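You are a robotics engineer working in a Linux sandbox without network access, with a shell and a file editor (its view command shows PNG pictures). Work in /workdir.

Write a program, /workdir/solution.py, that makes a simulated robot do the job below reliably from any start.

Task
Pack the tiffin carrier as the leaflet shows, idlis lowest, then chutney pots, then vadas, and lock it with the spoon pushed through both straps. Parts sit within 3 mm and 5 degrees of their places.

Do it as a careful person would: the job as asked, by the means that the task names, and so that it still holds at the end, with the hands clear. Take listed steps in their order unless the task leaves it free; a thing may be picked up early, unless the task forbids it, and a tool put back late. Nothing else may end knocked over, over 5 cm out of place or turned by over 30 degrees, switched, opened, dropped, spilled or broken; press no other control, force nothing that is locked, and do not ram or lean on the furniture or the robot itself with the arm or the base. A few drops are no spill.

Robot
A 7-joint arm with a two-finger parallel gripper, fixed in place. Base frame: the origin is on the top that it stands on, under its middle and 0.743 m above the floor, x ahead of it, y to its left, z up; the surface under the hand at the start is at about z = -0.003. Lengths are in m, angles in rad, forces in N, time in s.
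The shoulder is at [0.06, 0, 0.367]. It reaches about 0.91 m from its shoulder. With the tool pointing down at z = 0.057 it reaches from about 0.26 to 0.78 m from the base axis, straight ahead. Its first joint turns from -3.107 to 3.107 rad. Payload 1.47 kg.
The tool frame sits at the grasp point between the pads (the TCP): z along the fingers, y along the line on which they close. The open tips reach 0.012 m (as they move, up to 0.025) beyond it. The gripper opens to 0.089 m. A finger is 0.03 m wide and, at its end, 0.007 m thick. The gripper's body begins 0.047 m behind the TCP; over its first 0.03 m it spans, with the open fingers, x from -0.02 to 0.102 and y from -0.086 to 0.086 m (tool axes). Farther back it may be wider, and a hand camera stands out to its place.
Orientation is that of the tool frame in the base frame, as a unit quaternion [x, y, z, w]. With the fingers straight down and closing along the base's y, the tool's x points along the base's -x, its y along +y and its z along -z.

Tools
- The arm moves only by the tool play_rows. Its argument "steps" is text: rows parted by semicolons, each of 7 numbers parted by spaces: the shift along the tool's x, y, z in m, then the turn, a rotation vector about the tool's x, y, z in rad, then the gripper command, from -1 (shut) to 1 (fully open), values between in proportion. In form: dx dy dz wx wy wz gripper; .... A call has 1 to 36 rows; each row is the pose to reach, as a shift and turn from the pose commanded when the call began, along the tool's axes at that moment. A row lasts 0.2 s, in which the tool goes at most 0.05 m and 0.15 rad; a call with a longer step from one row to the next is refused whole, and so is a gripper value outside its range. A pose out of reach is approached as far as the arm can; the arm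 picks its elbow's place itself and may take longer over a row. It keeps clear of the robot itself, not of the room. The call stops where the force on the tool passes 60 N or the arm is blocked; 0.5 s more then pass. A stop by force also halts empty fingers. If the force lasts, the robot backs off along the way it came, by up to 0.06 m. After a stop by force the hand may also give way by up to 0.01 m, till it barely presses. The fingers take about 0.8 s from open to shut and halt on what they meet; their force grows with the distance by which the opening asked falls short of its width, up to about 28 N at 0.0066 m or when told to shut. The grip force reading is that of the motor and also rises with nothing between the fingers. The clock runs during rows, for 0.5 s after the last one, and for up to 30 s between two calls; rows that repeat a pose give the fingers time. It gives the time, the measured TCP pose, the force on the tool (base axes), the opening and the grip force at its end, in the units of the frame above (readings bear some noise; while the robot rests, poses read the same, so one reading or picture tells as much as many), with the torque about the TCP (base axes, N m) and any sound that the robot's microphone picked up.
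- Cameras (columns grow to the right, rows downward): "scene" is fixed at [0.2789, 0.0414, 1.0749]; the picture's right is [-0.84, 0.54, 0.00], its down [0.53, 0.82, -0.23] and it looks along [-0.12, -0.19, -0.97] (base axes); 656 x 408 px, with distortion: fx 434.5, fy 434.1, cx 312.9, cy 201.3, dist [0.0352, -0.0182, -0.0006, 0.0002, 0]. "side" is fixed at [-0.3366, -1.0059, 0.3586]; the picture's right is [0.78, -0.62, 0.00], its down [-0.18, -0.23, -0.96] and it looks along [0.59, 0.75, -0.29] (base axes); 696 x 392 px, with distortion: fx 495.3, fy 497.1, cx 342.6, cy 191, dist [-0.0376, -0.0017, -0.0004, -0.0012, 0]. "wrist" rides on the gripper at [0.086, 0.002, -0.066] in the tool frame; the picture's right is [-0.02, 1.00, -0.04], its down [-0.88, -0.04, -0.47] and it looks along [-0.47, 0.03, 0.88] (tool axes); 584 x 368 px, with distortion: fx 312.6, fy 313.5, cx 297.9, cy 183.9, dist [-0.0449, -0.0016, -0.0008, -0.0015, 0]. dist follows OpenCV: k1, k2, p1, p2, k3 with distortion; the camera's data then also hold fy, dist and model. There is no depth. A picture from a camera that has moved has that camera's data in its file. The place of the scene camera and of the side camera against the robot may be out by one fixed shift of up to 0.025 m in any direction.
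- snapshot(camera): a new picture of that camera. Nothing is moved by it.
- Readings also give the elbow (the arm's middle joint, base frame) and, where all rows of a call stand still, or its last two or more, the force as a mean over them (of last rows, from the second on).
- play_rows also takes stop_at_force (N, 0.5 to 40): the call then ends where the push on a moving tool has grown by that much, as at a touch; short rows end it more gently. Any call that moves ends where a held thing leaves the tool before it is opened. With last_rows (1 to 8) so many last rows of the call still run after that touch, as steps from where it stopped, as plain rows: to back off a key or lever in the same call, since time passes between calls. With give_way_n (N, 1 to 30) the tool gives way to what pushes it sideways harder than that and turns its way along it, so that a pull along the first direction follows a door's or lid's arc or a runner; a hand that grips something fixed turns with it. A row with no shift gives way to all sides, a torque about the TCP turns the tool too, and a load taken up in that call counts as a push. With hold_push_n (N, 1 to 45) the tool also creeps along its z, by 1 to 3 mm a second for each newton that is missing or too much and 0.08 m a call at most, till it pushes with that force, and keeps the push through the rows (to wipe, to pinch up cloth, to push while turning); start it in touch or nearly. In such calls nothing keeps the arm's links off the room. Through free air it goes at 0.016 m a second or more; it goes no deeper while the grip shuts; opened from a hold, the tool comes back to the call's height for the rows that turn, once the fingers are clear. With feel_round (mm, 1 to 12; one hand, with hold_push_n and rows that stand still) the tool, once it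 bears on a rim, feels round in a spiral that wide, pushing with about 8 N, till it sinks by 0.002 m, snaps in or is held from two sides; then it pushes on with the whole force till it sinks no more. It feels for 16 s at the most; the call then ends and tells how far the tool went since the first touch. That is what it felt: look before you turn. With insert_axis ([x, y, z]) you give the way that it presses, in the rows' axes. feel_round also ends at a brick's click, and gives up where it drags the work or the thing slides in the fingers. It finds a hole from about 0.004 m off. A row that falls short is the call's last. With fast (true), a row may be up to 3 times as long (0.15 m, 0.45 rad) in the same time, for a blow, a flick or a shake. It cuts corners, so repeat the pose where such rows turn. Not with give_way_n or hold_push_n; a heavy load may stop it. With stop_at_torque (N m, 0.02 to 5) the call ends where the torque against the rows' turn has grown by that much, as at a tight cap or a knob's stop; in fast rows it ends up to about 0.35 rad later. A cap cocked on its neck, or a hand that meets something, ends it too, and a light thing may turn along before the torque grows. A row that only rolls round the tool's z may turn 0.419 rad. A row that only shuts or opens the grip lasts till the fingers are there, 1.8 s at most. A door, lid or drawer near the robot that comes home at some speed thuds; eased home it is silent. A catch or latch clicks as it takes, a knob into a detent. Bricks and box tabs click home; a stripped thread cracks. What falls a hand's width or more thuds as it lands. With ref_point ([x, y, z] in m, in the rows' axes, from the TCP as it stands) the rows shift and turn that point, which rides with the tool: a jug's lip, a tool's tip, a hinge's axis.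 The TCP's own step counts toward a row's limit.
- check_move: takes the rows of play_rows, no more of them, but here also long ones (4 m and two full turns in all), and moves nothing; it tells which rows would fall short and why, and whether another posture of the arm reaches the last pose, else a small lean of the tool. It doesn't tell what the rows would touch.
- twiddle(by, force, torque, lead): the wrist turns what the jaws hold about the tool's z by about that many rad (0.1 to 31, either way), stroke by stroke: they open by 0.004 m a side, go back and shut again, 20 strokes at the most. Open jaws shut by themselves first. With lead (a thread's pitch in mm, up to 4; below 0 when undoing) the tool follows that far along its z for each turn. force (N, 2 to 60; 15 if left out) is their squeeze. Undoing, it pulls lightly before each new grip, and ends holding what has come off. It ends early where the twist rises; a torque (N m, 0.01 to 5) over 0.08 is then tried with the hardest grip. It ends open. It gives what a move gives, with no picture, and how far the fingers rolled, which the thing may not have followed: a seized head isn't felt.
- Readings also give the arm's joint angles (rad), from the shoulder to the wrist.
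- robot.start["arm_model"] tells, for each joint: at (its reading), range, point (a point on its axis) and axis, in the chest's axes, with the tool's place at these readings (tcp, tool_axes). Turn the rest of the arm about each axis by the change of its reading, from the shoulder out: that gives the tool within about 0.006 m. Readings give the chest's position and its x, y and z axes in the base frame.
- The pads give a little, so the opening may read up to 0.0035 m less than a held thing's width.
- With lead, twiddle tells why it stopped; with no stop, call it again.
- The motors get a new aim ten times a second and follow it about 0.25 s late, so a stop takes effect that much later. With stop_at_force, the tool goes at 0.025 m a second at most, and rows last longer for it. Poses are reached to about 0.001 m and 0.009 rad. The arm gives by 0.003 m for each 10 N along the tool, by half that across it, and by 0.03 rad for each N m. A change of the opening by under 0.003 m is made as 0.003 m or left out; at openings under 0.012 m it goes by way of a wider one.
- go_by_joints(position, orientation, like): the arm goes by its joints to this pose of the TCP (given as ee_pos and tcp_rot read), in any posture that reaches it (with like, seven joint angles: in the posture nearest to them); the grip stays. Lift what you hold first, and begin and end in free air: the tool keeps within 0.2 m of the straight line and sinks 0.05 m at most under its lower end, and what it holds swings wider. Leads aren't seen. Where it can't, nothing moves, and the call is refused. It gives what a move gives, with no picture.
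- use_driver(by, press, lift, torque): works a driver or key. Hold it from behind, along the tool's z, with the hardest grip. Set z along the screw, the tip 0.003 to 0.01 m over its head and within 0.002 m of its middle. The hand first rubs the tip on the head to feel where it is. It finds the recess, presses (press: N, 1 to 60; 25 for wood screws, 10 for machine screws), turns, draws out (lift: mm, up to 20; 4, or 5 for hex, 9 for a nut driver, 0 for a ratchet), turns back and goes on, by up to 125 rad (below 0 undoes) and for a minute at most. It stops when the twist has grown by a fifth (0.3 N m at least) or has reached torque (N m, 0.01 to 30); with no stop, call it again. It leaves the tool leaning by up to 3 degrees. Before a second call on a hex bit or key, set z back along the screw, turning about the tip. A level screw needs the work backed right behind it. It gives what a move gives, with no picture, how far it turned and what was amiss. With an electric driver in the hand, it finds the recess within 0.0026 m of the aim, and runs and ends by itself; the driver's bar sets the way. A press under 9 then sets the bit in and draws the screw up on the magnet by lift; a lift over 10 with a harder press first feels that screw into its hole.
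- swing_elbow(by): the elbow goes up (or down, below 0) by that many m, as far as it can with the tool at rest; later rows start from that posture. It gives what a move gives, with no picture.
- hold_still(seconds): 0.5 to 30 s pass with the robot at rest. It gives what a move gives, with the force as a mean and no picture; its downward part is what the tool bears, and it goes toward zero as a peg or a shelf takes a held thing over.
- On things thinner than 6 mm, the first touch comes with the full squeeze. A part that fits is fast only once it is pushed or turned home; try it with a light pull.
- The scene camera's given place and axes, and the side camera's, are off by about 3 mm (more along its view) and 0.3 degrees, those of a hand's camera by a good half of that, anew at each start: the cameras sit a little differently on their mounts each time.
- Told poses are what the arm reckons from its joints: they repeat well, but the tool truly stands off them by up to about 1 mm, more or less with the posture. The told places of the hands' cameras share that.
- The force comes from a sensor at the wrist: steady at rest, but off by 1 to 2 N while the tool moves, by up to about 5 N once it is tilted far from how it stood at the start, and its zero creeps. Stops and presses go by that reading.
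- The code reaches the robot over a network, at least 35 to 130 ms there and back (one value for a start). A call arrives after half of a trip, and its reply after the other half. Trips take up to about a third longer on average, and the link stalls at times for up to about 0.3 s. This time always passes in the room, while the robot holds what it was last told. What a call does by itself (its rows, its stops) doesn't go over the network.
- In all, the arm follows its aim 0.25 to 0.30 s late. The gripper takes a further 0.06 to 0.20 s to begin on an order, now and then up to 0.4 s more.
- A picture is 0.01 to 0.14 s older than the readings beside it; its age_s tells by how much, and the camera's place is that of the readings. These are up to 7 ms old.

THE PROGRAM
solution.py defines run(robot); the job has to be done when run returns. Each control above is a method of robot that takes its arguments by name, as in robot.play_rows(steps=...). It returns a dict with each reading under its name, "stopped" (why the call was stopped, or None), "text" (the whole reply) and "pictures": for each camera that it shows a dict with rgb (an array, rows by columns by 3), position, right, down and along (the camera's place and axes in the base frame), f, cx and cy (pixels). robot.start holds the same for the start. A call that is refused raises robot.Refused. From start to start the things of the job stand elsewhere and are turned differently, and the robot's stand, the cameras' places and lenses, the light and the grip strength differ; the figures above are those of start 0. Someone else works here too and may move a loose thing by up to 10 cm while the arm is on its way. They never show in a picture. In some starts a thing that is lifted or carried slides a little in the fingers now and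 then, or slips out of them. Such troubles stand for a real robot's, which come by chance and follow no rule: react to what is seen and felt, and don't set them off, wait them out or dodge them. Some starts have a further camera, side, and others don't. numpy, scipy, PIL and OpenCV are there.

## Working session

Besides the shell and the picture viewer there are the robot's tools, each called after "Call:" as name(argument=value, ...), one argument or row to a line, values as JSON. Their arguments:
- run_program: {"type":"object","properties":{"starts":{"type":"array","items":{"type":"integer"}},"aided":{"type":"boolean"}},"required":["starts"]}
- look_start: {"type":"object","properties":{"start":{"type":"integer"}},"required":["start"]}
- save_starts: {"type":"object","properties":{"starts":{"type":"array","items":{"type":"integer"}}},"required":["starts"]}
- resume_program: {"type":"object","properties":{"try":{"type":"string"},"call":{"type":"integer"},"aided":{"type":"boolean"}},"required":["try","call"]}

Start 0 reads:
time_s: 0.0
ee_pos: [0.061, -0.4178, 0.3331]
tcp_rot: [0.0, 1.0, -0.001, 0.0]
force: [0.0, 0.0, 0.0]
moment: [0.0, 0.0, 0.0]
finger_gap: 0.0887
finger_force: 0.0
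joint angles: [-1.644, -0.175, 0.072, 2.211, 0.014, 1.103, 1.562]
elbow: [0.0638, -0.0009, 0.6651]
chest position: [-0.0, -0.0, 0.3669]
chest axes: [[1.0, 0.0, 0.0], [0.0, 1.0, 0.0], [0.0, 0.0, 1.0]]
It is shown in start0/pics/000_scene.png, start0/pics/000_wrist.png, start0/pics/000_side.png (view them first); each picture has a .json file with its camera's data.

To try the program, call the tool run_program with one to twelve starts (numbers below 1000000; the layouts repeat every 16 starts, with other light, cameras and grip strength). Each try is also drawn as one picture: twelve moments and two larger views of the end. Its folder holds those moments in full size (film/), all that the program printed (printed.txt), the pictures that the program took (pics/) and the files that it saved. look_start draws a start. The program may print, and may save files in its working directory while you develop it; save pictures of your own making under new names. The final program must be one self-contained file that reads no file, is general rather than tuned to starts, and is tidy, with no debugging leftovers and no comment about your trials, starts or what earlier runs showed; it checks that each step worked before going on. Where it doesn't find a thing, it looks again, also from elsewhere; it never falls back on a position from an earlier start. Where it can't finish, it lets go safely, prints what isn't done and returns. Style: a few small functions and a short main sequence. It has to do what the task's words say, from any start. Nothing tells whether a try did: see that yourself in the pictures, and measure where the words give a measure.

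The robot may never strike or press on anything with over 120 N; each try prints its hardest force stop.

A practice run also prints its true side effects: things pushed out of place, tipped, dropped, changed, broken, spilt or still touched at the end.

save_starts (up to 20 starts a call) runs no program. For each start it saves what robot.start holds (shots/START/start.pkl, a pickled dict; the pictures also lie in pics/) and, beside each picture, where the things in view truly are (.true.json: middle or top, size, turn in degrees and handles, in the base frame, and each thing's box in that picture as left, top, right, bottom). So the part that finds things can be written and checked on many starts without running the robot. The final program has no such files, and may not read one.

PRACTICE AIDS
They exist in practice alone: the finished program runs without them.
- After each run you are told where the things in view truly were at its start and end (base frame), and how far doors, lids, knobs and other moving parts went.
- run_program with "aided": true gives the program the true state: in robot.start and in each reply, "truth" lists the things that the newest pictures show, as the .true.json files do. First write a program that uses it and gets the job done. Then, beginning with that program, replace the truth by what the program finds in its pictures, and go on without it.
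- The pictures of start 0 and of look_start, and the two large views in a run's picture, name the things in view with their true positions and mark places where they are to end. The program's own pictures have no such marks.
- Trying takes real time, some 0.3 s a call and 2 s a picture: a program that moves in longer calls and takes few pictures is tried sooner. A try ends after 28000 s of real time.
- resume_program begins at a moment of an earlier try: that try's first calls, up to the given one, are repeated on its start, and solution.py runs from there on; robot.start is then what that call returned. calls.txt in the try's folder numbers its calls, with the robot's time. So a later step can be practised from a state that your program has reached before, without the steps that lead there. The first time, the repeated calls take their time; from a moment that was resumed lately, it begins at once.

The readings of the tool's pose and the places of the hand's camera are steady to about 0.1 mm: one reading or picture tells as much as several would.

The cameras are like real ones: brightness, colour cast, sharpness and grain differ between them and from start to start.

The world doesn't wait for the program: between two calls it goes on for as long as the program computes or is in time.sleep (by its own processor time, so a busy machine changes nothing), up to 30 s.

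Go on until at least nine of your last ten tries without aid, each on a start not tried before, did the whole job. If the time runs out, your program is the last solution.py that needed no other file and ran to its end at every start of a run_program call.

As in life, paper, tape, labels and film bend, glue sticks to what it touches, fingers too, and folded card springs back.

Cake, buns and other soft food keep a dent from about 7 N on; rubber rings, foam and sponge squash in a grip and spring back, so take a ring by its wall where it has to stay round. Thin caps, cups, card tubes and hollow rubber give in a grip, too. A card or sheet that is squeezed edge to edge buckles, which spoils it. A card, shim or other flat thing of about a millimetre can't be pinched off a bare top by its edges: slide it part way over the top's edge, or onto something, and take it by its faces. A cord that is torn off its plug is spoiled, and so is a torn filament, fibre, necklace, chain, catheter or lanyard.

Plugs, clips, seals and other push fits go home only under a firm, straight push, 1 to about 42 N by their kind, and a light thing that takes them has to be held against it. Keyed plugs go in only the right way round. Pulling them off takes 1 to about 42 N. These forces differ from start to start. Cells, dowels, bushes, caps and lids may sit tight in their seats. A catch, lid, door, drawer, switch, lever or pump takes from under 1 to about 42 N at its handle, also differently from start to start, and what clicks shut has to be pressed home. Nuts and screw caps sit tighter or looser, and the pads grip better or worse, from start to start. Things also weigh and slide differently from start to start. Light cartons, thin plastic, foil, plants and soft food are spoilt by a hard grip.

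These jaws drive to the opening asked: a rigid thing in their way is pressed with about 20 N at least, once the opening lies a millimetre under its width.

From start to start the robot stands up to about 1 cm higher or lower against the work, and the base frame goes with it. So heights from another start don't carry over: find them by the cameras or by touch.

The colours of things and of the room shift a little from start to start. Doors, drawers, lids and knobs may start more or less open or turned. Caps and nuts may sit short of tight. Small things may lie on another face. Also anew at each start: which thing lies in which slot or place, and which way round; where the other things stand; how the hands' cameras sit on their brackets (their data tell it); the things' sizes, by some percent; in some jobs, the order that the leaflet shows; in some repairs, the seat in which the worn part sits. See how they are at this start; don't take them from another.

```bash
cd /workdir; ls -laR . | head -50; for f in start0/pics/*.json; do echo $f; cat $f; echo; done; nproc; free -g; python3 -V
```

```text
.:
total 16
drwxr-xr-x  4 agent agent 4096 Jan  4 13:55 .
drwxr-xr-x 22 root  root  4096 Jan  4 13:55 ..
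drwxr-xr-x  2 agent agent 4096 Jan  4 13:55 pics
drwxr-xr-x  3 agent agent 4096 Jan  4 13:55 start0

./pics:
total 8
drwxr-xr-x 2 agent agent 4096 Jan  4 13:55 .
drwxr-xr-x 4 agent agent 4096 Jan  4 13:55 ..

./start0:
total 12
drwxr-xr-x 3 agent agent 4096 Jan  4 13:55 .
drwxr-xr-x 4 agent agent 4096 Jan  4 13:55 ..
drwxr-xr-x 2 agent agent 4096 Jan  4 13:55 pics

./start0/pics:
total 1088
drwxr-xr-x 2 agent agent   4096 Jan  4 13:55 .
drwxr-xr-x 3 agent agent   4096 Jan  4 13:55 ..
-rw-r--r-- 1 agent agent    275 Jan  1  1970 000_scene.json
-rw-r--r-- 1 agent agent 372939 Jan  1  1970 000_scene.png
-rw-r--r-- 1 agent agent    281 Jan  1  1970 000_side.json
-rw-r--r-- 1 agent agent 428753 Jan  1  1970 000_side.png
-rw-r--r-- 1 agent agent    281 Jan  1  1970 000_wrist.json
-rw-r--r-- 1 agent agent 284535 Jan  1  1970 000_wrist.png
start0/pics/000_scene.json
{"position": [0.2789, 0.0414, 1.0749], "right": [-0.839, 0.5442, 0.0], "down": [0.5299, 0.8169, -0.228], "along": [-0.1241, -0.1912, -0.9737], "f": 434.5, "cx": 312.9, "cy": 201.3, "fy": 434.1, "dist": [0.0352, -0.0182, -0.0006, 0.0002, 0], "model": "radial", "age_s": 0.078}
start0/pics/000_side.json
{"position": [-0.3366, -1.0059, 0.3586], "right": [0.7845, -0.6201, 0.0], "down": [-0.1789, -0.2263, -0.9575], "along": [0.5938, 0.7511, -0.2885], "f": 495.3, "cx": 342.6, "cy": 191.0, "fy": 497.1, "dist": [-0.0376, -0.0017, -0.0004, -0.0012, 0], "model": "radial", "age_s": 0.063}
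start0/pics/000_wrist.json
{"position": [-0.0254, -0.4156, 0.4011], "right": [0.0193, 0.9989, 0.0413], "down": [0.8804, -0.0366, 0.4729], "along": [0.4739, 0.0273, -0.8802], "f": 312.6, "cx": 297.9, "cy": 183.9, "fy": 313.5, "dist": [-0.0449, -0.0016, -0.0008, -0.0015, 0], "model": "radial", "age_s": 0.018}
2
               total        used        free      shared  buff/cache   available
Mem:               3           0           3           0           0           3
Swap:              0           0           0
Python 3.13.15
```

View /workdir/start0/pics/000_scene.png

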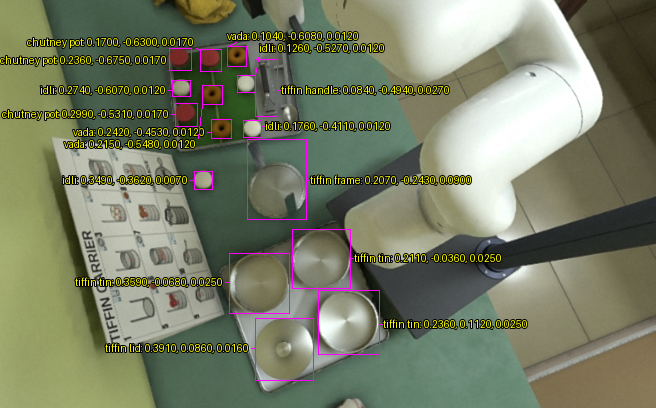

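View /workdir/start0/pics/000_wrist.png

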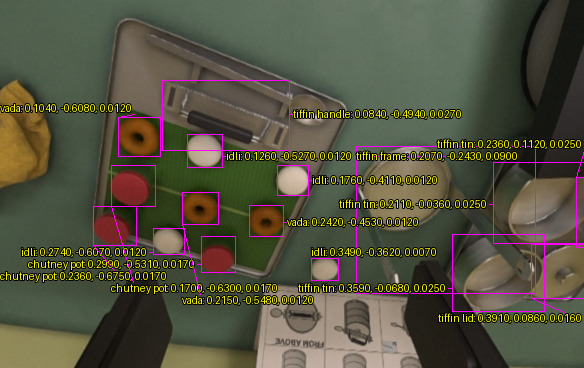

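View /workdir/start0/pics/000_side.png

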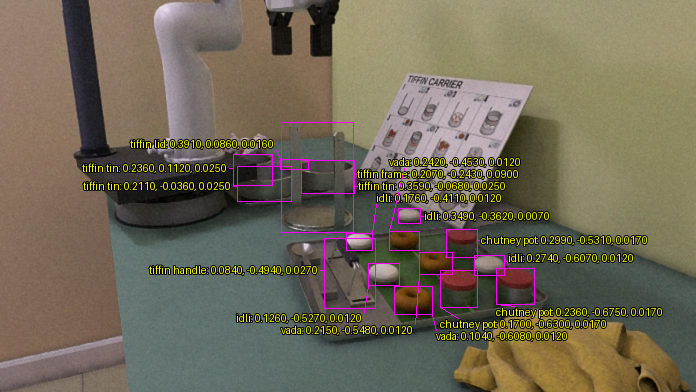

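Call:
save_starts(
  starts=[0,1,2,3,4,5,6,7,8,9,10,11,12,13,14,15],
)

```text
shots/0: start.pkl, pics/000_scene.true.json, pics/000_wrist.true.json, pics/000_side.true.json
shots/1: start.pkl, pics/000_scene.true.json, pics/000_wrist.true.json, pics/000_side.true.json
shots/2: start.pkl, pics/000_scene.true.json, pics/000_wrist.true.json, pics/000_side.true.json
shots/3: start.pkl, pics/000_scene.true.json, pics/000_wrist.true.json, pics/000_side.true.json
shots/4: start.pkl, pics/000_scene.true.json, pics/000_wrist.true.json, pics/000_side.true.json
start 5: the simulator could not run this start; take another
shots/6: start.pkl, pics/000_scene.true.json, pics/000_wrist.true.json, pics/000_side.true.json
shots/7: start.pkl, pics/000_scene.true.json, pics/000_wrist.true.json, pics/000_side.true.json
shots/8: start.pkl, pics/000_scene.true.json, pics/000_wrist.true.json, pics/000_side.true.json
shots/9: start.pkl, pics/000_scene.true.json, pics/000_wrist.true.json, pics/000_side.true.json
shots/10: start.pkl, pics/000_scene.true.json, pics/000_wrist.true.json, pics/000_side.true.json
shots/11: start.pkl, pics/000_scene.true.json, pics/000_wrist.true.json, pics/000_side.true.json
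shots/12: start.pkl, pics/000_scene.true.json, pics/000_wrist.true.json, pics/000_side.true.json
shots/13: start.pkl, pics/000_scene.true.json, pics/000_wrist.true.json, pics/000_side.true.json
shots/14: start.pkl, pics/000_scene.true.json, pics/000_wrist.true.json, pics/000_side.true.json
shots/15: start.pkl, pics/000_scene.true.json, pics/000_wrist.true.json, pics/000_side.true.json
```

```bash
cd /workdir; ls -R shots/0 shots/1; cat shots/0/pics/000_scene.true.json; echo; cat shots/0/pics/000_wrist.true.json; echo; python3 -c "
import pickle
d=pickle.load(open('shots/0/start.pkl','rb'))
for k,v in d.items():
    if k=='pictures':
        for c,p in v.items():
            print(c,{kk:(vv.shape if kk=='rgb' else vv) for kk,vv in p.items()})
    else: print(k,v)
"; pip list 2>/dev/null; which gcc g++ cc
```

```text
shots/0:
pics
start.pkl

shots/0/pics:
000_scene.json
000_scene.png
000_scene.true.json
000_side.json
000_side.png
000_side.true.json
000_wrist.json
000_wrist.png
000_wrist.true.json

shots/1:
pics
start.pkl

shots/1/pics:
000_scene.json
000_scene.png
000_scene.true.json
000_side.json
000_side.png
000_side.true.json
000_wrist.json
000_wrist.png
000_wrist.true.json
{"time_s": 0.0, "things": [{"name": "tiffin frame", "centre": [0.207, -0.243, 0.09], "size": [0.145, 0.145, 0.187], "yaw": 92.0, "tilt": 0, "foot_top_z": [-0.003, 0.184], "box": [247, 139, 306, 219]}, {"name": "tiffin tin", "centre": [0.211, -0.036, 0.025], "size": [0.131, 0.131, 0.049], "yaw": 81.0, "tilt": 0, "foot_top_z": [0.001, 0.05], "box": [292, 229, 350, 288]}, {"name": "tiffin tin", "centre": [0.359, -0.068, 0.025], "size": [0.131, 0.131, 0.049], "yaw": 123.0, "tilt": 0, "foot_top_z": [0.001, 0.05], "box": [229, 253, 289, 313]}, {"name": "tiffin tin", "centre": [0.236, 0.112, 0.025], "size":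 [0.131, 0.131, 0.049], "yaw": 77.0, "tilt": 0, "foot_top_z": [0.001, 0.05], "box": [318, 290, 379, 354]}, {"name": "tiffin lid", "centre": [0.391, 0.086, 0.016], "size": [0.133, 0.133, 0.03], "yaw": -177.0, "tilt": 0, "foot_top_z": [0.001, 0.031], "box": [255, 318, 313, 380]}, {"name": "idli", "centre": [0.349, -0.362, 0.007], "size": [0.045, 0.045, 0.021], "yaw": 166.0, "tilt": 0, "foot_top_z": [-0.003, 0.018], "box": [194, 171, 212, 189]}, {"name": "idli", "centre": [0.176, -0.411, 0.012], "size": [0.045, 0.045, 0.021], "yaw": -160.0, "tilt": 0, "foot_top_z": [0.001, 0.022], "box": [243, 120, 261, 137]}, {"name": "idli", "centre": [0.126, -0.527, 0.012], "size": [0.045, 0.045, 0.021], "yaw": -76.0, "tilt": 0, "foot_top_z": [0.001, 0.022], "box": [237, 75, 255, 92]}, {"name": "idli", "centre": [0.274, -0.607, 0.012], "size": [0.045, 0.045, 0.021], "yaw": -150.0, "tilt": 0, "foot_top_z": [0.001, 0.022], "box": [172, 80, 190, 96]}, {"name": "chutney pot", "centre": [0.299, -0.531, 0.017], "size": [0.049, 0.049, 0.032], "yaw": -64.0, "tilt": 0, "foot_top_z": [0.001, 0.033], "box": [175, 103, 197, 126]}, {"name": "chutney pot", "centre": [0.236, -0.675, 0.017], "size": [0.049, 0.049, 0.032], "yaw": -174.0, "tilt": 0, "foot_top_z": [0.001, 0.033], "box": [169, 48, 191, 70]}, {"name": "chutney pot", "centre": [0.17, -0.63, 0.017], "size": [0.049, 0.049, 0.032], "yaw": -138.0, "tilt": 0, "foot_top_z": [0.001, 0.033], "box": [200, 49, 221, 71]}, {"name": "vada", "centre": [0.242, -0.453, 0.012], "size": [0.049, 0.051, 0.021], "yaw": 174.0, "tilt": 0, "foot_top_z": [0.001, 0.022], "box": [211, 119, 231, 138]}, {"name": "vada", "centre": [0.215, -0.548, 0.012], "size": [0.049, 0.051, 0.021], "yaw": 16.0, "tilt": 0, "foot_top_z": [0.001, 0.022], "box": [202, 85, 222, 104]}, {"name":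 "vada", "centre": [0.104, -0.608, 0.012], "size": [0.049, 0.051, 0.021], "yaw": 32.0, "tilt": 0, "foot_top_z": [0.001, 0.022], "box": [227, 46, 246, 66]}, {"name": "tiffin handle", "centre": [0.084, -0.494, 0.027], "size": [0.158, 0.035, 0.052], "yaw": 67.0, "tilt": 0, "foot_top_z": [0.001, 0.053], "box": [255, 59, 277, 116]}]}
{"time_s": 0.0, "things": [{"name": "tiffin frame", "centre": [0.207, -0.243, 0.09], "size": [0.145, 0.145, 0.187], "yaw": 92.0, "tilt": 0, "foot_top_z": [-0.003, 0.184], "box": [356, 146, 535, 293]}, {"name": "tiffin tin", "centre": [0.211, -0.036, 0.025], "size": [0.131, 0.131, 0.049], "yaw": 81.0, "tilt": 0, "foot_top_z": [0.001, 0.05], "box": [493, 162, 599, 243]}, {"name": "tiffin tin", "centre": [0.359, -0.068, 0.025], "size": [0.131, 0.131, 0.049], "yaw": 123.0, "tilt": 0, "foot_top_z": [0.001, 0.05], "box": [452, 234, 544, 311]}, {"name": "tiffin tin", "centre": [0.236, 0.112, 0.025], "size": [0.131, 0.131, 0.049], "yaw": 77.0, "tilt": 0, "foot_top_z": [0.001, 0.05], "box": [576, 177, 601, 247]}, {"name": "tiffin lid", "centre": [0.391, 0.086, 0.016], "size": [0.133, 0.133, 0.03], "yaw": -177.0, "tilt": 0, "foot_top_z": [0.001, 0.031], "box": [531, 244, 598, 298]}, {"name": "idli", "centre": [0.349, -0.362, 0.007], "size": [0.045, 0.045, 0.021], "yaw": 166.0, "tilt": 0, "foot_top_z": [-0.003, 0.018], "box": [311, 258, 338, 280]}, {"name": "idli", "centre": [0.176, -0.411, 0.012], "size": [0.045, 0.045, 0.021], "yaw": -160.0, "tilt": 0, "foot_top_z": [0.001, 0.022], "box": [277, 165, 308, 195]}, {"name": "idli", "centre": [0.126, -0.527, 0.012], "size": [0.045, 0.045, 0.021], "yaw": -76.0, "tilt": 0, "foot_top_z": [0.001, 0.022], "box": [187, 134, 222, 167]}, {"name": "idli", "centre": [0.274, -0.607, 0.012], "size": [0.045, 0.045, 0.021],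 "yaw": -150.0, "tilt": 0, "foot_top_z": [0.001, 0.022], "box": [153, 228, 184, 254]}, {"name": "chutney pot", "centre": [0.299, -0.531, 0.017], "size": [0.049, 0.049, 0.032], "yaw": -64.0, "tilt": 0, "foot_top_z": [0.001, 0.033], "box": [201, 236, 235, 272]}, {"name": "chutney pot", "centre": [0.236, -0.675, 0.017], "size": [0.049, 0.049, 0.032], "yaw": -174.0, "tilt": 0, "foot_top_z": [0.001, 0.033], "box": [93, 206, 136, 245]}, {"name": "chutney pot", "centre": [0.17, -0.63, 0.017], "size": [0.049, 0.049, 0.032], "yaw": -138.0, "tilt": 0, "foot_top_z": [0.001, 0.033], "box": [111, 165, 155, 206]}, {"name": "vada", "centre": [0.242, -0.453, 0.012], "size": [0.049, 0.051, 0.021], "yaw": 174.0, "tilt": 0, "foot_top_z": [0.001, 0.022], "box": [249, 205, 283, 236]}, {"name": "vada", "centre": [0.215, -0.548, 0.012], "size": [0.049, 0.051, 0.021], "yaw": 16.0, "tilt": 0, "foot_top_z": [0.001, 0.022], "box": [182, 192, 218, 224]}, {"name": "vada", "centre": [0.104, -0.608, 0.012], "size": [0.049, 0.051, 0.021], "yaw": 32.0, "tilt": 0, "foot_top_z": [0.001, 0.022], "box": [118, 117, 160, 156]}, {"name": "tiffin handle", "centre": [0.084, -0.494, 0.027], "size": [0.158, 0.035, 0.052], "yaw": 67.0, "tilt": 0, "foot_top_z": [0.001, 0.053], "box": [162, 80, 289, 150]}]}
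stopped None
text time_s: 0.0
ee_pos: [0.061, -0.4178, 0.3331]
tcp_rot: [0.0, 1.0, -0.001, 0.0]
force: [0.0, 0.0, 0.0]
moment: [0.0, 0.0, 0.0]
finger_gap: 0.0887
finger_force: 0.0
joint angles: [-1.644, -0.175, 0.072, 2.211, 0.014, 1.103, 1.562]
elbow: [0.0638, -0.0009, 0.6651]
chest position: [-0.0, -0.0, 0.3669]
chest axes: [[1.0, 0.0, 0.0], [0.0, 1.0, 0.0], [0.0, 0.0, 1.0]]
time_s 0.0
ee_pos [0.061, -0.4178, 0.3331]
tcp_rot [0.0, 1.0, -0.001, 0.0]
force [0.0, 0.0, 0.0]
moment [0.0, 0.0, 0.0]
finger_gap 0.0887
finger_force 0.0
joint angles [-1.644, -0.175, 0.072, 2.211, 0.014, 1.103, 1.562]
elbow [0.0638, -0.0009, 0.6651]
chest position [-0.0, -0.0, 0.3669]
chest axes [[1.0, 0.0, 0.0], [0.0, 1.0, 0.0], [0.0, 0.0, 1.0]]
scene {'position': array([0.2789, 0.0414, 1.0749]), 'right': array([-0.839 ,  0.5442,  0.    ]), 'down': array([ 0.5299,  0.8169, -0.228 ]), 'along': array([-0.1241, -0.1912, -0.9737]), 'f': 434.5, 'cx': 312.9, 'cy': 201.3, 'fy': 434.1, 'dist': array([ 0.0352, -0.0182, -0.0006,  0.0002,  0.    ]), 'model': 'radial', 'age_s': 0.078, 'rgb': (408, 656, 3)}
wrist {'position': array([-0.0254, -0.4156,  0.4011]), 'right': array([0.0193, 0.9989, 0.0413]), 'down': array([ 0.8804, -0.0366,  0.4729]), 'along': array([ 0.4739,  0.0273, -0.8802]), 'f': 312.6, 'cx': 297.9, 'cy': 183.9, 'fy': 313.5, 'dist': array([-0.0449, -0.0016, -0.0008, -0.0015,  0.    ]), 'model': 'radial', 'age_s': 0.018, 'rgb': (368, 584, 3)}
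side {'position': array([-0.3366, -1.0059,  0.3586]), 'right': array([ 0.7845, -0.6201,  0.    ]), 'down': array([-0.1789, -0.2263, -0.9575]), 'along': array([ 0.5938,  0.7511, -0.2885]), 'f': 495.3, 'cx': 342.6, 'cy': 191.0, 'fy': 497.1, 'dist': array([-0.0376, -0.0017, -0.0004, -0.0012,  0.    ]), 'model': 'radial', 'age_s': 0.063, 'rgb': (392, 696, 3)}
arm_model {'at': [-1.64462, -0.17523, 0.07191, 2.21168, 0.01396, 1.10375, 1.56155], 'range': [[-3.05433, 3.05433], [-2.02458, 2.05949], [-3.05433, 3.05433], [-0.05236, 3.15905], [-3.05433, 3.05433], [-1.65806, 3.10669], [-3.05433, 3.05433]], 'point': [[0.06, 0.0, 0.0], [0.06, 0.0, 0.0], [0.0638, 0.0509, 0.2885], [0.0637, -0.0008, 0.2977], [0.0617, -0.3415, 0.213], [0.0617, -0.3415, 0.213], [0.061, -0.4176, 0.1161]], 'axis': [[0.0, 0.0, 1.0], [0.9973, -0.0737, 0.0], [0.0129, 0.1739, 0.9847], [0.9999, -0.0029, -0.0125], [-0.0082, -0.8933, -0.4494], [1.0, -0.0092, -0.0001], [-0.0001, -0.001, -1.0]], 'slides': [False, False, False, False, False, False, False], 'tcp': [0.0609, -0.4178, -0.0337], 'tool_axes': [[-1.0, -0.0001, 0.0001], [-0.0001, 1.0, -0.001], [-0.0001, -0.001, -1.0]]}which: no gcc in (/usr/local/sbin:/usr/local/bin:/usr/sbin:/usr/bin:/sbin:/bin)
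which: no g++ in (/usr/local/sbin:/usr/local/bin:/usr/sbin:/usr/bin:/sbin:/bin)
which: no cc in (/usr/local/sbin:/usr/local/bin:/usr/sbin:/usr/bin:/sbin:/bin)
```

```bash
cd /workdir; mkdir -p v; python3 -c "
import cv2,numpy as np
ss=[0,1,2,3,4,6,7,8,9,10,11,12,13,14,15]
for k,g in enumerate([ss[:6],ss[6:12],ss[12:]]):
    ims=[cv2.resize(cv2.imread(f'shots/{s}/pics/000_scene.png'),(656,408)) for s in g]
    while len(ims)%2: ims.append(ims[0]*0)
    cv2.imwrite(f'v/sc{k}.png',np.vstack([np.hstack(ims[i:i+2]) for i in range(0,len(ims),2)]))
import pickle,json
for s in ss:
    d=pickle.load(open(f'shots/{s}/start.pkl','rb'))
    print(s,d['ee_pos'],d['tcp_rot'],[(c,p['rgb'].shape,p['f'],p['position']) for c,p in d['pictures'].items()])
    T={}
    for c in d['pictures']:
        for t in json.load(open(f'shots/{s}/pics/000_{c}.true.json'))['things']: T[(t['name'],tuple(t['centre']))]=t
    seen=set()
    for t in T.values():
        if t['name'] not in seen or 'tin' in t['name'].split(): print('    ',t['name'],sum(u['name']==t['name'] for u in T.values()),t['centre'],t['size'],t['yaw'],t['tilt'],t['foot_top_z'])
        seen.add(t['name'])
"; python3 -c "import cv2,scipy,numpy;print(cv2.__version__,scipy.__version__,numpy.__version__)"; python3 -c "import matplotlib"
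```

```text
0 [0.061, -0.4178, 0.3331] [0.0, 1.0, -0.001, 0.0] [('scene', (408, 656, 3), 434.5, array([0.2789, 0.0414, 1.0749])), ('wrist', (368, 584, 3), 312.6, array([-0.0254, -0.4156,  0.4011])), ('side', (392, 696, 3), 495.3, array([-0.3366, -1.0059,  0.3586]))]
     tiffin frame 1 [0.207, -0.243, 0.09] [0.145, 0.145, 0.187] 92.0 0 [-0.003, 0.184]
     tiffin tin 3 [0.211, -0.036, 0.025] [0.131, 0.131, 0.049] 81.0 0 [0.001, 0.05]
     tiffin tin 3 [0.359, -0.068, 0.025] [0.131, 0.131, 0.049] 123.0 0 [0.001, 0.05]
     tiffin tin 3 [0.236, 0.112, 0.025] [0.131, 0.131, 0.049] 77.0 0 [0.001, 0.05]
     tiffin lid 1 [0.391, 0.086, 0.016] [0.133, 0.133, 0.03] -177.0 0 [0.001, 0.031]
     idli 4 [0.349, -0.362, 0.007] [0.045, 0.045, 0.021] 166.0 0 [-0.003, 0.018]
     chutney pot 3 [0.299, -0.531, 0.017] [0.049, 0.049, 0.032] -64.0 0 [0.001, 0.033]
     vada 3 [0.242, -0.453, 0.012] [0.049, 0.051, 0.021] 174.0 0 [0.001, 0.022]
     tiffin handle 1 [0.084, -0.494, 0.027] [0.158, 0.035, 0.052] 67.0 0 [0.001, 0.053]
1 [0.3054, -0.3226, 0.3561] [0.001, 1.0, 0.002, 0.0] [('scene', (408, 656, 3), 455.0, array([ 0.419 , -0.4103,  1.0481])), ('wrist', (368, 584, 3), 258.2, array([ 0.21  , -0.32  ,  0.4278])), ('side', (392, 696, 3), 502.4, array([-0.1379, -1.0584,  0.3739]))]
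     tiffin frame 1 [0.334, -0.259, 0.076] [0.127, 0.127, 0.165] -5.0 0 [-0.007, 0.158]
     tiffin tin 3 [0.37, -0.448, 0.019] [0.115, 0.115, 0.043] -136.0 0 [-0.002, 0.041]
     tiffin tin 3 [0.203, -0.617, 0.019] [0.115, 0.115, 0.043] -42.0 0 [-0.002, 0.041]
     tiffin tin 3 [0.339, -0.594, 0.019] [0.115, 0.115, 0.043] -38.0 0 [-0.002, 0.041]
     tiffin lid 1 [0.2, -0.474, 0.011] [0.117, 0.117, 0.026] 67.0 0 [-0.002, 0.024]
     idli 4 [0.29, 0.081, 0.006] [0.04, 0.04, 0.019] -177.0 0 [-0.003, 0.016]
     chutney pot 3 [0.328, -0.095, 0.011] [0.043, 0.043, 0.028] 73.0 0 [-0.003, 0.025]
     vada 3 [0.358, 0.085, 0.006] [0.043, 0.045, 0.019] 170.0 0 [-0.003, 0.016]
     tiffin handle 1 [0.053, -0.477, 0.016] [0.139, 0.03, 0.046] 75.0 0 [-0.007, 0.039]
2 [0.0536, -0.3567, 0.2686] [0.0, 1.0, 0.0, 0.0] [('scene', (408, 656, 3), 492.9, array([ 0.4246, -0.2957,  1.0789])), ('wrist', (368, 584, 3), 296.8, array([-0.0317, -0.3574,  0.3359])), ('side', (392, 696, 3), 499.9, array([-0.194 , -0.9992,  0.3962]))]
     tiffin frame 1 [0.315, -0.267, 0.092] [0.143, 0.143, 0.185] 104.0 0 [0.0, 0.185]
     tiffin tin 3 [0.229, 0.056, 0.028] [0.13, 0.13, 0.049] -62.0 0 [0.004, 0.052]
     tiffin tin 3 [0.408, -0.076, 0.028] [0.13, 0.13, 0.049] -132.0 0 [0.004, 0.052]
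     tiffin tin 3 [0.376, 0.063, 0.028] [0.13, 0.13, 0.049] -75.0 0 [0.004, 0.052]
     tiffin lid 1 [0.242, -0.087, 0.018] [0.131, 0.131, 0.03] 130.0 0 [0.004, 0.033]
     idli 4 [0.466, -0.363, 0.015] [0.045, 0.045, 0.021] -125.0 0 [0.004, 0.025]
     chutney pot 3 [0.469, -0.498, 0.02] [0.049, 0.049, 0.032] -10.0 0 [0.004, 0.036]
     vada 3 [0.336, -0.444, 0.015] [0.048, 0.051, 0.021] 136.0 0 [0.004, 0.025]
     tiffin handle 1 [0.257, -0.654, 0.026] [0.157, 0.034, 0.052] -93.0 0 [0.0, 0.052]
3 [0.4449, 0.0233, 0.3412] [0.0, 1.0, -0.001, 0.001] [('scene', (408, 656, 3), 550.0, array([-0.0977,  0.3461,  1.3911])), ('wrist', (368, 584, 3), 260.8, array([0.352 , 0.027 , 0.4109])), ('side', (392, 696, 3), 431.2, array([-0.0894, -0.7709,  0.4566]))]
     tiffin frame 1 [0.252, 0.01, 0.089] [0.146, 0.146, 0.189] -177.0 0 [-0.005, 0.184]
     tiffin tin 3 [0.202, 0.277, 0.023] [0.132, 0.132, 0.05] -176.0 0 [-0.002, 0.048]
     tiffin tin 3 [0.343, 0.218, 0.023] [0.132, 0.132, 0.05] -96.0 0 [-0.002, 0.048]
     tiffin tin 3 [0.399, 0.353, 0.023] [0.132, 0.132, 0.05] 114.0 0 [-0.002, 0.048]
     tiffin lid 1 [0.259, 0.411, 0.014] [0.134, 0.134, 0.03] 38.0 0 [-0.002, 0.029]
     idli 4 [0.413, -0.008, 0.005] [0.045, 0.045, 0.022] 9.0 0 [-0.005, 0.016]
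     chutney pot 3 [0.313, -0.175, 0.015] [0.05, 0.05, 0.032] 50.0 0 [-0.001, 0.031]
     vada 3 [0.373, -0.197, 0.01] [0.049, 0.052, 0.022] 177.0 0 [-0.001, 0.021]
     tiffin handle 1 [0.0, -0.292, 0.021] [0.16, 0.035, 0.053] -104.0 0 [-0.005, 0.048]
4 [0.3309, -0.4032, 0.3412] [-0.001, 1.0, 0.001, 0.0] [('scene', (408, 656, 3), 561.0, array([ 0.5117, -0.1043,  1.0666])), ('wrist', (368, 584, 3), 256.8, array([ 0.2429, -0.4033,  0.4077])), ('side', (392, 696, 3), 464.4, array([ 0.1688, -1.0724,  0.4513]))]
     tiffin frame 1 [0.365, -0.23, 0.079] [0.134, 0.134, 0.173] 37.0 0 [-0.008, 0.165]
     tiffin tin 3 [0.359, 0.023, 0.019] [0.121, 0.121, 0.046] 73.0 0 [-0.004, 0.042]
     tiffin tin 3 [0.222, 0.004, 0.019] [0.121, 0.121, 0.046] 7.0 0 [-0.004, 0.042]
     tiffin tin 3 [0.341, 0.155, 0.019] [0.121, 0.121, 0.046] -83.0 0 [-0.004, 0.042]
     tiffin lid 1 [0.204, 0.136, 0.01] [0.123, 0.123, 0.028] 125.0 0 [-0.004, 0.024]
     idli 4 [0.463, -0.586, 0.006] [0.042, 0.042, 0.02] -28.0 0 [-0.004, 0.016]
     chutney pot 3 [0.39, -0.563, 0.011] [0.046, 0.046, 0.03] 156.0 0 [-0.004, 0.026]
     vada 3 [0.431, -0.373, 0.006] [0.045, 0.048, 0.02] -12.0 0 [-0.004, 0.016]
     tiffin handle 1 [0.272, -0.5, 0.02] [0.147, 0.032, 0.049] -83.0 0 [-0.004, 0.044]
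6 [0.1629, -0.4207, 0.3136] [0.0, 1.0, 0.0, 0.0] [('scene', (408, 656, 3), 548.5, array([ 0.3096, -0.3869,  1.092 ])), ('wrist', (368, 584, 3), 251.9, array([ 0.0777, -0.421 ,  0.3846])), ('side', (392, 696, 3), 432.5, array([-0.1552, -1.1238,  0.4702]))]
     tiffin frame 1 [0.3, -0.345, 0.079] [0.13, 0.13, 0.169] -178.0 0 [-0.006, 0.163]
     tiffin tin 3 [0.336, -0.131, 0.02] [0.118, 0.118, 0.044] 166.0 0 [-0.002, 0.042]
     tiffin tin 3 [0.195, -0.128, 0.02] [0.118, 0.118, 0.044] -32.0 0 [-0.002, 0.042]
     tiffin tin 3 [0.339, 0.004, 0.02] [0.118, 0.118, 0.044] -179.0 0 [-0.002, 0.042]
     tiffin lid 1 [0.208, 0.013, 0.011] [0.12, 0.12, 0.027] 134.0 0 [-0.002, 0.025]
     idli 4 [0.331, -0.537, 0.008] [0.041, 0.041, 0.019] 56.0 0 [-0.002, 0.017]
     chutney pot 3 [0.282, -0.617, 0.012] [0.044, 0.044, 0.029] 33.0 0 [-0.002, 0.027]
     vada 3 [0.369, -0.456, 0.004] [0.044, 0.046, 0.019] -111.0 0 [-0.006, 0.013]
     tiffin handle 1 [-0.008, -0.66, 0.018] [0.143, 0.031, 0.047] -82.0 0 [-0.006, 0.041]
7 [0.1454, -0.4733, 0.2639] [0.0, 1.0, 0.0, 0.0] [('scene', (408, 656, 3), 372.3, array([0.711 , 0.0733, 1.0334])), ('wrist', (368, 584, 3), 301.3, array([ 0.0601, -0.4771,  0.3314])), ('side', (392, 696, 3), 470.4, array([-0.3529, -0.0186,  0.476 ]))]
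     tiffin frame 1 [0.495, -0.213, 0.08] [0.131, 0.131, 0.169] -164.0 0 [-0.005, 0.165]
     tiffin tin 3 [0.825, -0.075, 0.022] [0.118, 0.118, 0.044] -11.0 0 [-0.001, 0.044]
     tiffin tin 3 [0.693, -0.097, 0.022] [0.118, 0.118, 0.044] -73.0 0 [-0.001, 0.044]
     tiffin tin 3 [0.847, -0.224, 0.022] [0.118, 0.118, 0.044] -32.0 0 [-0.001, 0.044]
     tiffin lid 1 [0.695, -0.23, 0.013] [0.12, 0.12, 0.027] -137.0 0 [-0.001, 0.026]
     idli 4 [0.415, -0.355, 0.005] [0.041, 0.041, 0.019] 1.0 0 [-0.005, 0.015]
     chutney pot 3 [0.27, -0.357, 0.014] [0.044, 0.044, 0.029] -86.0 0 [-0.001, 0.028]
     vada 3 [0.114, -0.372, 0.009] [0.044, 0.046, 0.019] -114.0 0 [-0.001, 0.019]
     tiffin handle 1 [0.205, -0.177, 0.023] [0.143, 0.031, 0.047] 3.0 0 [-0.001, 0.047]
8 [0.4569, -0.0755, 0.2715] [0.0, 1.0, 0.0, 0.0] [('scene', (408, 656, 3), 566.6, array([ 0.1745, -0.16  ,  1.0983])), ('wrist', (368, 584, 3), 328.5, array([ 0.3704, -0.0733,  0.3376])), ('side', (392, 696, 3), 497.6, array([ 0.0308, -1.0271,  0.3797]))]
     tiffin frame 1 [0.3, -0.216, 0.077] [0.126, 0.126, 0.164] 77.0 0 [-0.005, 0.159]
     tiffin tin 3 [0.375, 0.052, 0.02] [0.115, 0.115, 0.043] -25.0 0 [-0.001, 0.042]
     tiffin tin 3 [0.241, 0.027, 0.02] [0.115, 0.115, 0.043] -40.0 0 [-0.001, 0.042]
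     tiffin tin 3 [0.347, 0.183, 0.02] [0.115, 0.115, 0.043] -30.0 0 [-0.001, 0.042]
     tiffin lid 1 [0.214, 0.179, 0.012] [0.116, 0.116, 0.026] -38.0 0 [-0.001, 0.025]
     idli 4 [0.427, -0.193, 0.004] [0.039, 0.039, 0.019] -156.0 0 [-0.005, 0.014]
     chutney pot 3 [0.4, -0.452, 0.013] [0.043, 0.043, 0.028] 57.0 0 [-0.001, 0.027]
     vada 3 [0.396, -0.262, 0.004] [0.043, 0.045, 0.019] -91.0 0 [-0.005, 0.014]
     tiffin handle 1 [0.276, -0.467, 0.022] [0.139, 0.03, 0.046] 90.0 0 [-0.001, 0.045]
9 [0.0704, -0.4003, 0.2729] [-0.001, 1.0, 0.0, 0.0] [('scene', (408, 656, 3), 482.1, array([ 0.0129, -0.6031,  1.0379])), ('wrist', (368, 584, 3), 298.7, array([-0.0191, -0.4023,  0.3411])), ('side', (392, 696, 3), 477.2, array([-0.0535, -1.2109,  0.4226]))]
     tiffin frame 1 [0.343, -0.365, 0.081] [0.125, 0.125, 0.162] 130.0 0 [0.0, 0.162]
     tiffin tin 3 [0.253, -0.614, 0.025] [0.113, 0.113, 0.043] -70.0 0 [0.004, 0.046]
     tiffin tin 3 [0.422, -0.743, 0.025] [0.113, 0.113, 0.043] 160.0 0 [0.004, 0.046]
     tiffin tin 3 [0.418, -0.602, 0.025] [0.113, 0.113, 0.043] 132.0 0 [0.004, 0.046]
     tiffin lid 1 [0.292, -0.758, 0.017] [0.115, 0.115, 0.026] 60.0 0 [0.004, 0.029]
     idli 4 [0.313, -0.068, 0.013] [0.039, 0.039, 0.018] -102.0 0 [0.003, 0.022]
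     chutney pot 3 [0.444, -0.061, 0.017] [0.043, 0.043, 0.028] -46.0 0 [0.003, 0.031]
     vada 3 [0.346, -0.162, 0.013] [0.042, 0.044, 0.018] 69.0 0 [0.003, 0.022]
     tiffin handle 1 [0.13, -0.638, 0.022] [0.137, 0.03, 0.045] 91.0 0 [0.0, 0.045]
10 [0.0136, -0.4425, 0.3478] [0.0, 1.0, 0.0, 0.0] [('scene', (408, 656, 3), 555.5, array([ 0.103 , -0.3308,  1.1056])), ('wrist', (368, 584, 3), 282.8, array([-0.0715, -0.4431,  0.4134])), ('side', (392, 696, 3), 515.4, array([-0.0515, -1.1065,  0.3903]))]
     tiffin frame 1 [0.377, -0.276, 0.078] [0.129, 0.129, 0.167] -77.0 0 [-0.005, 0.162]
     tiffin tin 3 [0.196, 0.11, 0.021] [0.117, 0.117, 0.044] 72.0 0 [-0.001, 0.043]
     tiffin tin 3 [0.22, -0.026, 0.021] [0.117, 0.117, 0.044] -27.0 0 [-0.001, 0.043]
     tiffin tin 3 [0.326, 0.149, 0.021] [0.117, 0.117, 0.044] 16.0 0 [-0.001, 0.043]
     tiffin lid 1 [0.364, -0.009, 0.012] [0.119, 0.119, 0.027] 149.0 0 [-0.001, 0.026]
     idli 4 [0.502, -0.407, 0.008] [0.04, 0.04, 0.019] 64.0 0 [-0.002, 0.018]
     chutney pot 3 [0.432, -0.501, 0.013] [0.044, 0.044, 0.029] 65.0 0 [-0.002, 0.027]
     vada 3 [0.445, -0.435, 0.008] [0.044, 0.046, 0.019] -94.0 0 [-0.002, 0.018]
     tiffin handle 1 [0.18, -0.546, 0.018] [0.142, 0.031, 0.047] -95.0 0 [-0.005, 0.041]
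11 [0.3721, -0.2363, 0.3026] [0.0, 1.0, 0.0, 0.0] [('scene', (408, 656, 3), 405.0, array([0.3622, 0.4176, 1.0792])), ('wrist', (368, 584, 3), 285.0, array([ 0.2777, -0.2391,  0.3739])), ('side', (392, 696, 3), 457.7, array([-0.2404, -0.5924,  0.5514]))]
     tiffin frame 1 [0.295, 0.092, 0.085] [0.136, 0.136, 0.176] 140.0 0 [-0.003, 0.173]
     tiffin tin 3 [0.359, 0.344, 0.024] [0.123, 0.123, 0.046] -1.0 0 [0.001, 0.048]
     tiffin tin 3 [0.21, 0.348, 0.024] [0.123, 0.123, 0.046] 171.0 0 [0.001, 0.048]
     tiffin tin 3 [0.362, 0.497, 0.024] [0.123, 0.123, 0.046] 74.0 0 [0.001, 0.048]
     tiffin lid 1 [0.207, 0.499, 0.015] [0.125, 0.125, 0.028] -85.0 0 [0.001, 0.029]
     idli 4 [0.258, -0.305, 0.011] [0.042, 0.042, 0.02] -105.0 0 [0.001, 0.021]
     chutney pot 3 [0.406, -0.117, 0.016] [0.046, 0.046, 0.03] 121.0 0 [0.001, 0.031]
     vada 3 [0.321, -0.15, 0.011] [0.046, 0.048, 0.02] -13.0 0 [0.001, 0.021]
     tiffin handle 1 [0.206, -0.208, 0.026] [0.149, 0.033, 0.049] 88.0 0 [0.001, 0.05]
12 [0.4174, 0.2644, 0.3302] [0.0, 1.0, 0.0, 0.0] [('scene', (408, 656, 3), 550.0, array([-0.0668,  0.232 ,  1.028 ])), ('wrist', (368, 584, 3), 259.5, array([0.3309, 0.262 , 0.4005])), ('side', (392, 696, 3), 485.5, array([ 0.0456, -0.5782,  0.3739]))]
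     tiffin frame 1 [0.35, 0.298, 0.083] [0.131, 0.131, 0.17] 174.0 0 [-0.002, 0.168]
     tiffin tin 3 [0.252, 0.089, 0.025] [0.119, 0.119, 0.045] 19.0 0 [0.002, 0.047]
     tiffin tin 3 [0.221, -0.055, 0.025] [0.119, 0.119, 0.045] 61.0 0 [0.002, 0.047]
     tiffin tin 3 [0.412, -0.07, 0.025] [0.119, 0.119, 0.045] 161.0 0 [0.002, 0.047]
     tiffin lid 1 [0.409, 0.082, 0.016] [0.12, 0.12, 0.027] -153.0 0 [0.002, 0.029]
     idli 4 [0.298, 0.674, 0.012] [0.041, 0.041, 0.019] 147.0 0 [0.002, 0.022]
     chutney pot 3 [0.446, 0.656, 0.017] [0.045, 0.045, 0.029] -89.0 0 [0.002, 0.031]
     vada 3 [0.379, 0.592, 0.012] [0.044, 0.047, 0.019] 167.0 0 [0.002, 0.022]
     tiffin handle 1 [0.257, 0.574, 0.026] [0.144, 0.031, 0.048] 91.0 0 [0.002, 0.05]
13 [0.4312, 0.3155, 0.3512] [0.0, 1.0, -0.002, 0.002] [('scene', (408, 656, 3), 395.7, array([0.4692, 0.3323, 1.0233])), ('wrist', (368, 584, 3), 247.1, array([0.3453, 0.317 , 0.4206])), ('side', (392, 696, 3), 487.3, array([0.6939, 0.828 , 0.4188]))]
     tiffin frame 1 [0.408, -0.023, 0.077] [0.132, 0.132, 0.171] 95.0 0 [-0.008, 0.163]
     tiffin tin 3 [0.214, -0.097, 0.018] [0.12, 0.12, 0.045] -103.0 0 [-0.004, 0.041]
     tiffin tin 3 [0.328, -0.202, 0.018] [0.12, 0.12, 0.045] -151.0 0 [-0.004, 0.041]
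     tiffin tin 3 [0.228, -0.293, 0.018] [0.12, 0.12, 0.045] 148.0 0 [-0.004, 0.041]
     tiffin lid 1 [0.123, -0.206, 0.009] [0.121, 0.121, 0.027] 87.0 0 [-0.004, 0.023]
     idli 4 [0.72, 0.09, 0.005] [0.041, 0.041, 0.02] -12.0 0 [-0.004, 0.015]
     chutney pot 3 [0.608, 0.181, 0.01] [0.045, 0.045, 0.029] -178.0 0 [-0.004, 0.025]
     vada 3 [0.507, -0.166, 0.001] [0.045, 0.047, 0.02] -171.0 0 [-0.008, 0.011]
     tiffin handle 1 [0.735, 0.037, 0.019] [0.145, 0.032, 0.048] -151.0 0 [-0.004, 0.043]
14 [0.454, 0.2812, 0.3043] [0.0, 1.0, 0.0, 0.0] [('scene', (408, 656, 3), 434.7, array([0.5459, 0.1868, 1.1107])), ('wrist', (368, 584, 3), 251.4, array([0.3642, 0.286 , 0.3719])), ('side', (392, 696, 3), 498.5, array([-0.2553, -0.3549,  0.4534]))]
     tiffin frame 1 [0.414, 0.197, 0.076] [0.129, 0.129, 0.167] -111.0 0 [-0.008, 0.16]
     tiffin tin 3 [0.608, 0.541, 0.019] [0.117, 0.117, 0.044] -80.0 0 [-0.003, 0.041]
     tiffin tin 3 [0.655, 0.32, 0.019] [0.117, 0.117, 0.044] -59.0 0 [-0.003, 0.041]
     tiffin tin 3 [0.735, 0.442, 0.019] [0.117, 0.117, 0.044] 1.0 0 [-0.003, 0.041]
     tiffin lid 1 [0.512, 0.41, 0.01] [0.119, 0.119, 0.027] -69.0 0 [-0.003, 0.023]
     idli 4 [0.554, 0.094, 0.002] [0.04, 0.04, 0.019] -164.0 0 [-0.008, 0.012]
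     chutney pot 3 [0.355, -0.219, 0.011] [0.044, 0.044, 0.029] 151.0 0 [-0.004, 0.025]
     vada 3 [0.481, 0.036, 0.002] [0.044, 0.046, 0.019] 171.0 0 [-0.008, 0.012]
     tiffin handle 1 [0.244, -0.051, 0.02] [0.142, 0.031, 0.047] 65.0 0 [-0.004, 0.043]
15 [0.1732, -0.4097, 0.3152] [0.0, 1.0, 0.0, 0.0] [('scene', (408, 656, 3), 442.6, array([ 0.4409, -0.3298,  1.0619])), ('wrist', (368, 584, 3), 285.1, array([ 0.0892, -0.4097,  0.3825])), ('side', (392, 696, 3), 510.3, array([-0.1215, -1.0397,  0.3369]))]
     tiffin frame 1 [0.337, -0.283, 0.072] [0.126, 0.126, 0.163] -82.0 0 [-0.009, 0.154]
     tiffin tin 3 [0.218, 0.048, 0.016] [0.114, 0.114, 0.043] 15.0 0 [-0.006, 0.037]
     tiffin tin 3 [0.367, -0.072, 0.016] [0.114, 0.114, 0.043] -157.0 0 [-0.006, 0.037]
     tiffin tin 3 [0.372, 0.065, 0.016] [0.114, 0.114, 0.043] 14.0 0 [-0.006, 0.037]
     tiffin lid 1 [0.218, -0.088, 0.008] [0.116, 0.116, 0.026] 125.0 0 [-0.006, 0.021]
     idli 4 [0.484, -0.278, 0.0] [0.039, 0.039, 0.019] 172.0 0 [-0.009, 0.009]
     chutney pot 3 [0.46, -0.539, 0.008] [0.043, 0.043, 0.028] -89.0 0 [-0.006, 0.022]
     vada 3 [0.46, -0.43, 0.004] [0.043, 0.045, 0.019] -141.0 0 [-0.006, 0.013]
     tiffin handle 1 [0.342, -0.554, 0.017] [0.138, 0.03, 0.046] 90.0 0 [-0.006, 0.04]
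4.12.0 1.16.1 2.3.5Traceback (most recent call last):
  File "<string>", line 1, in <module>
    import matplotlib
ModuleNotFoundError: No module named 'matplotlib'
```

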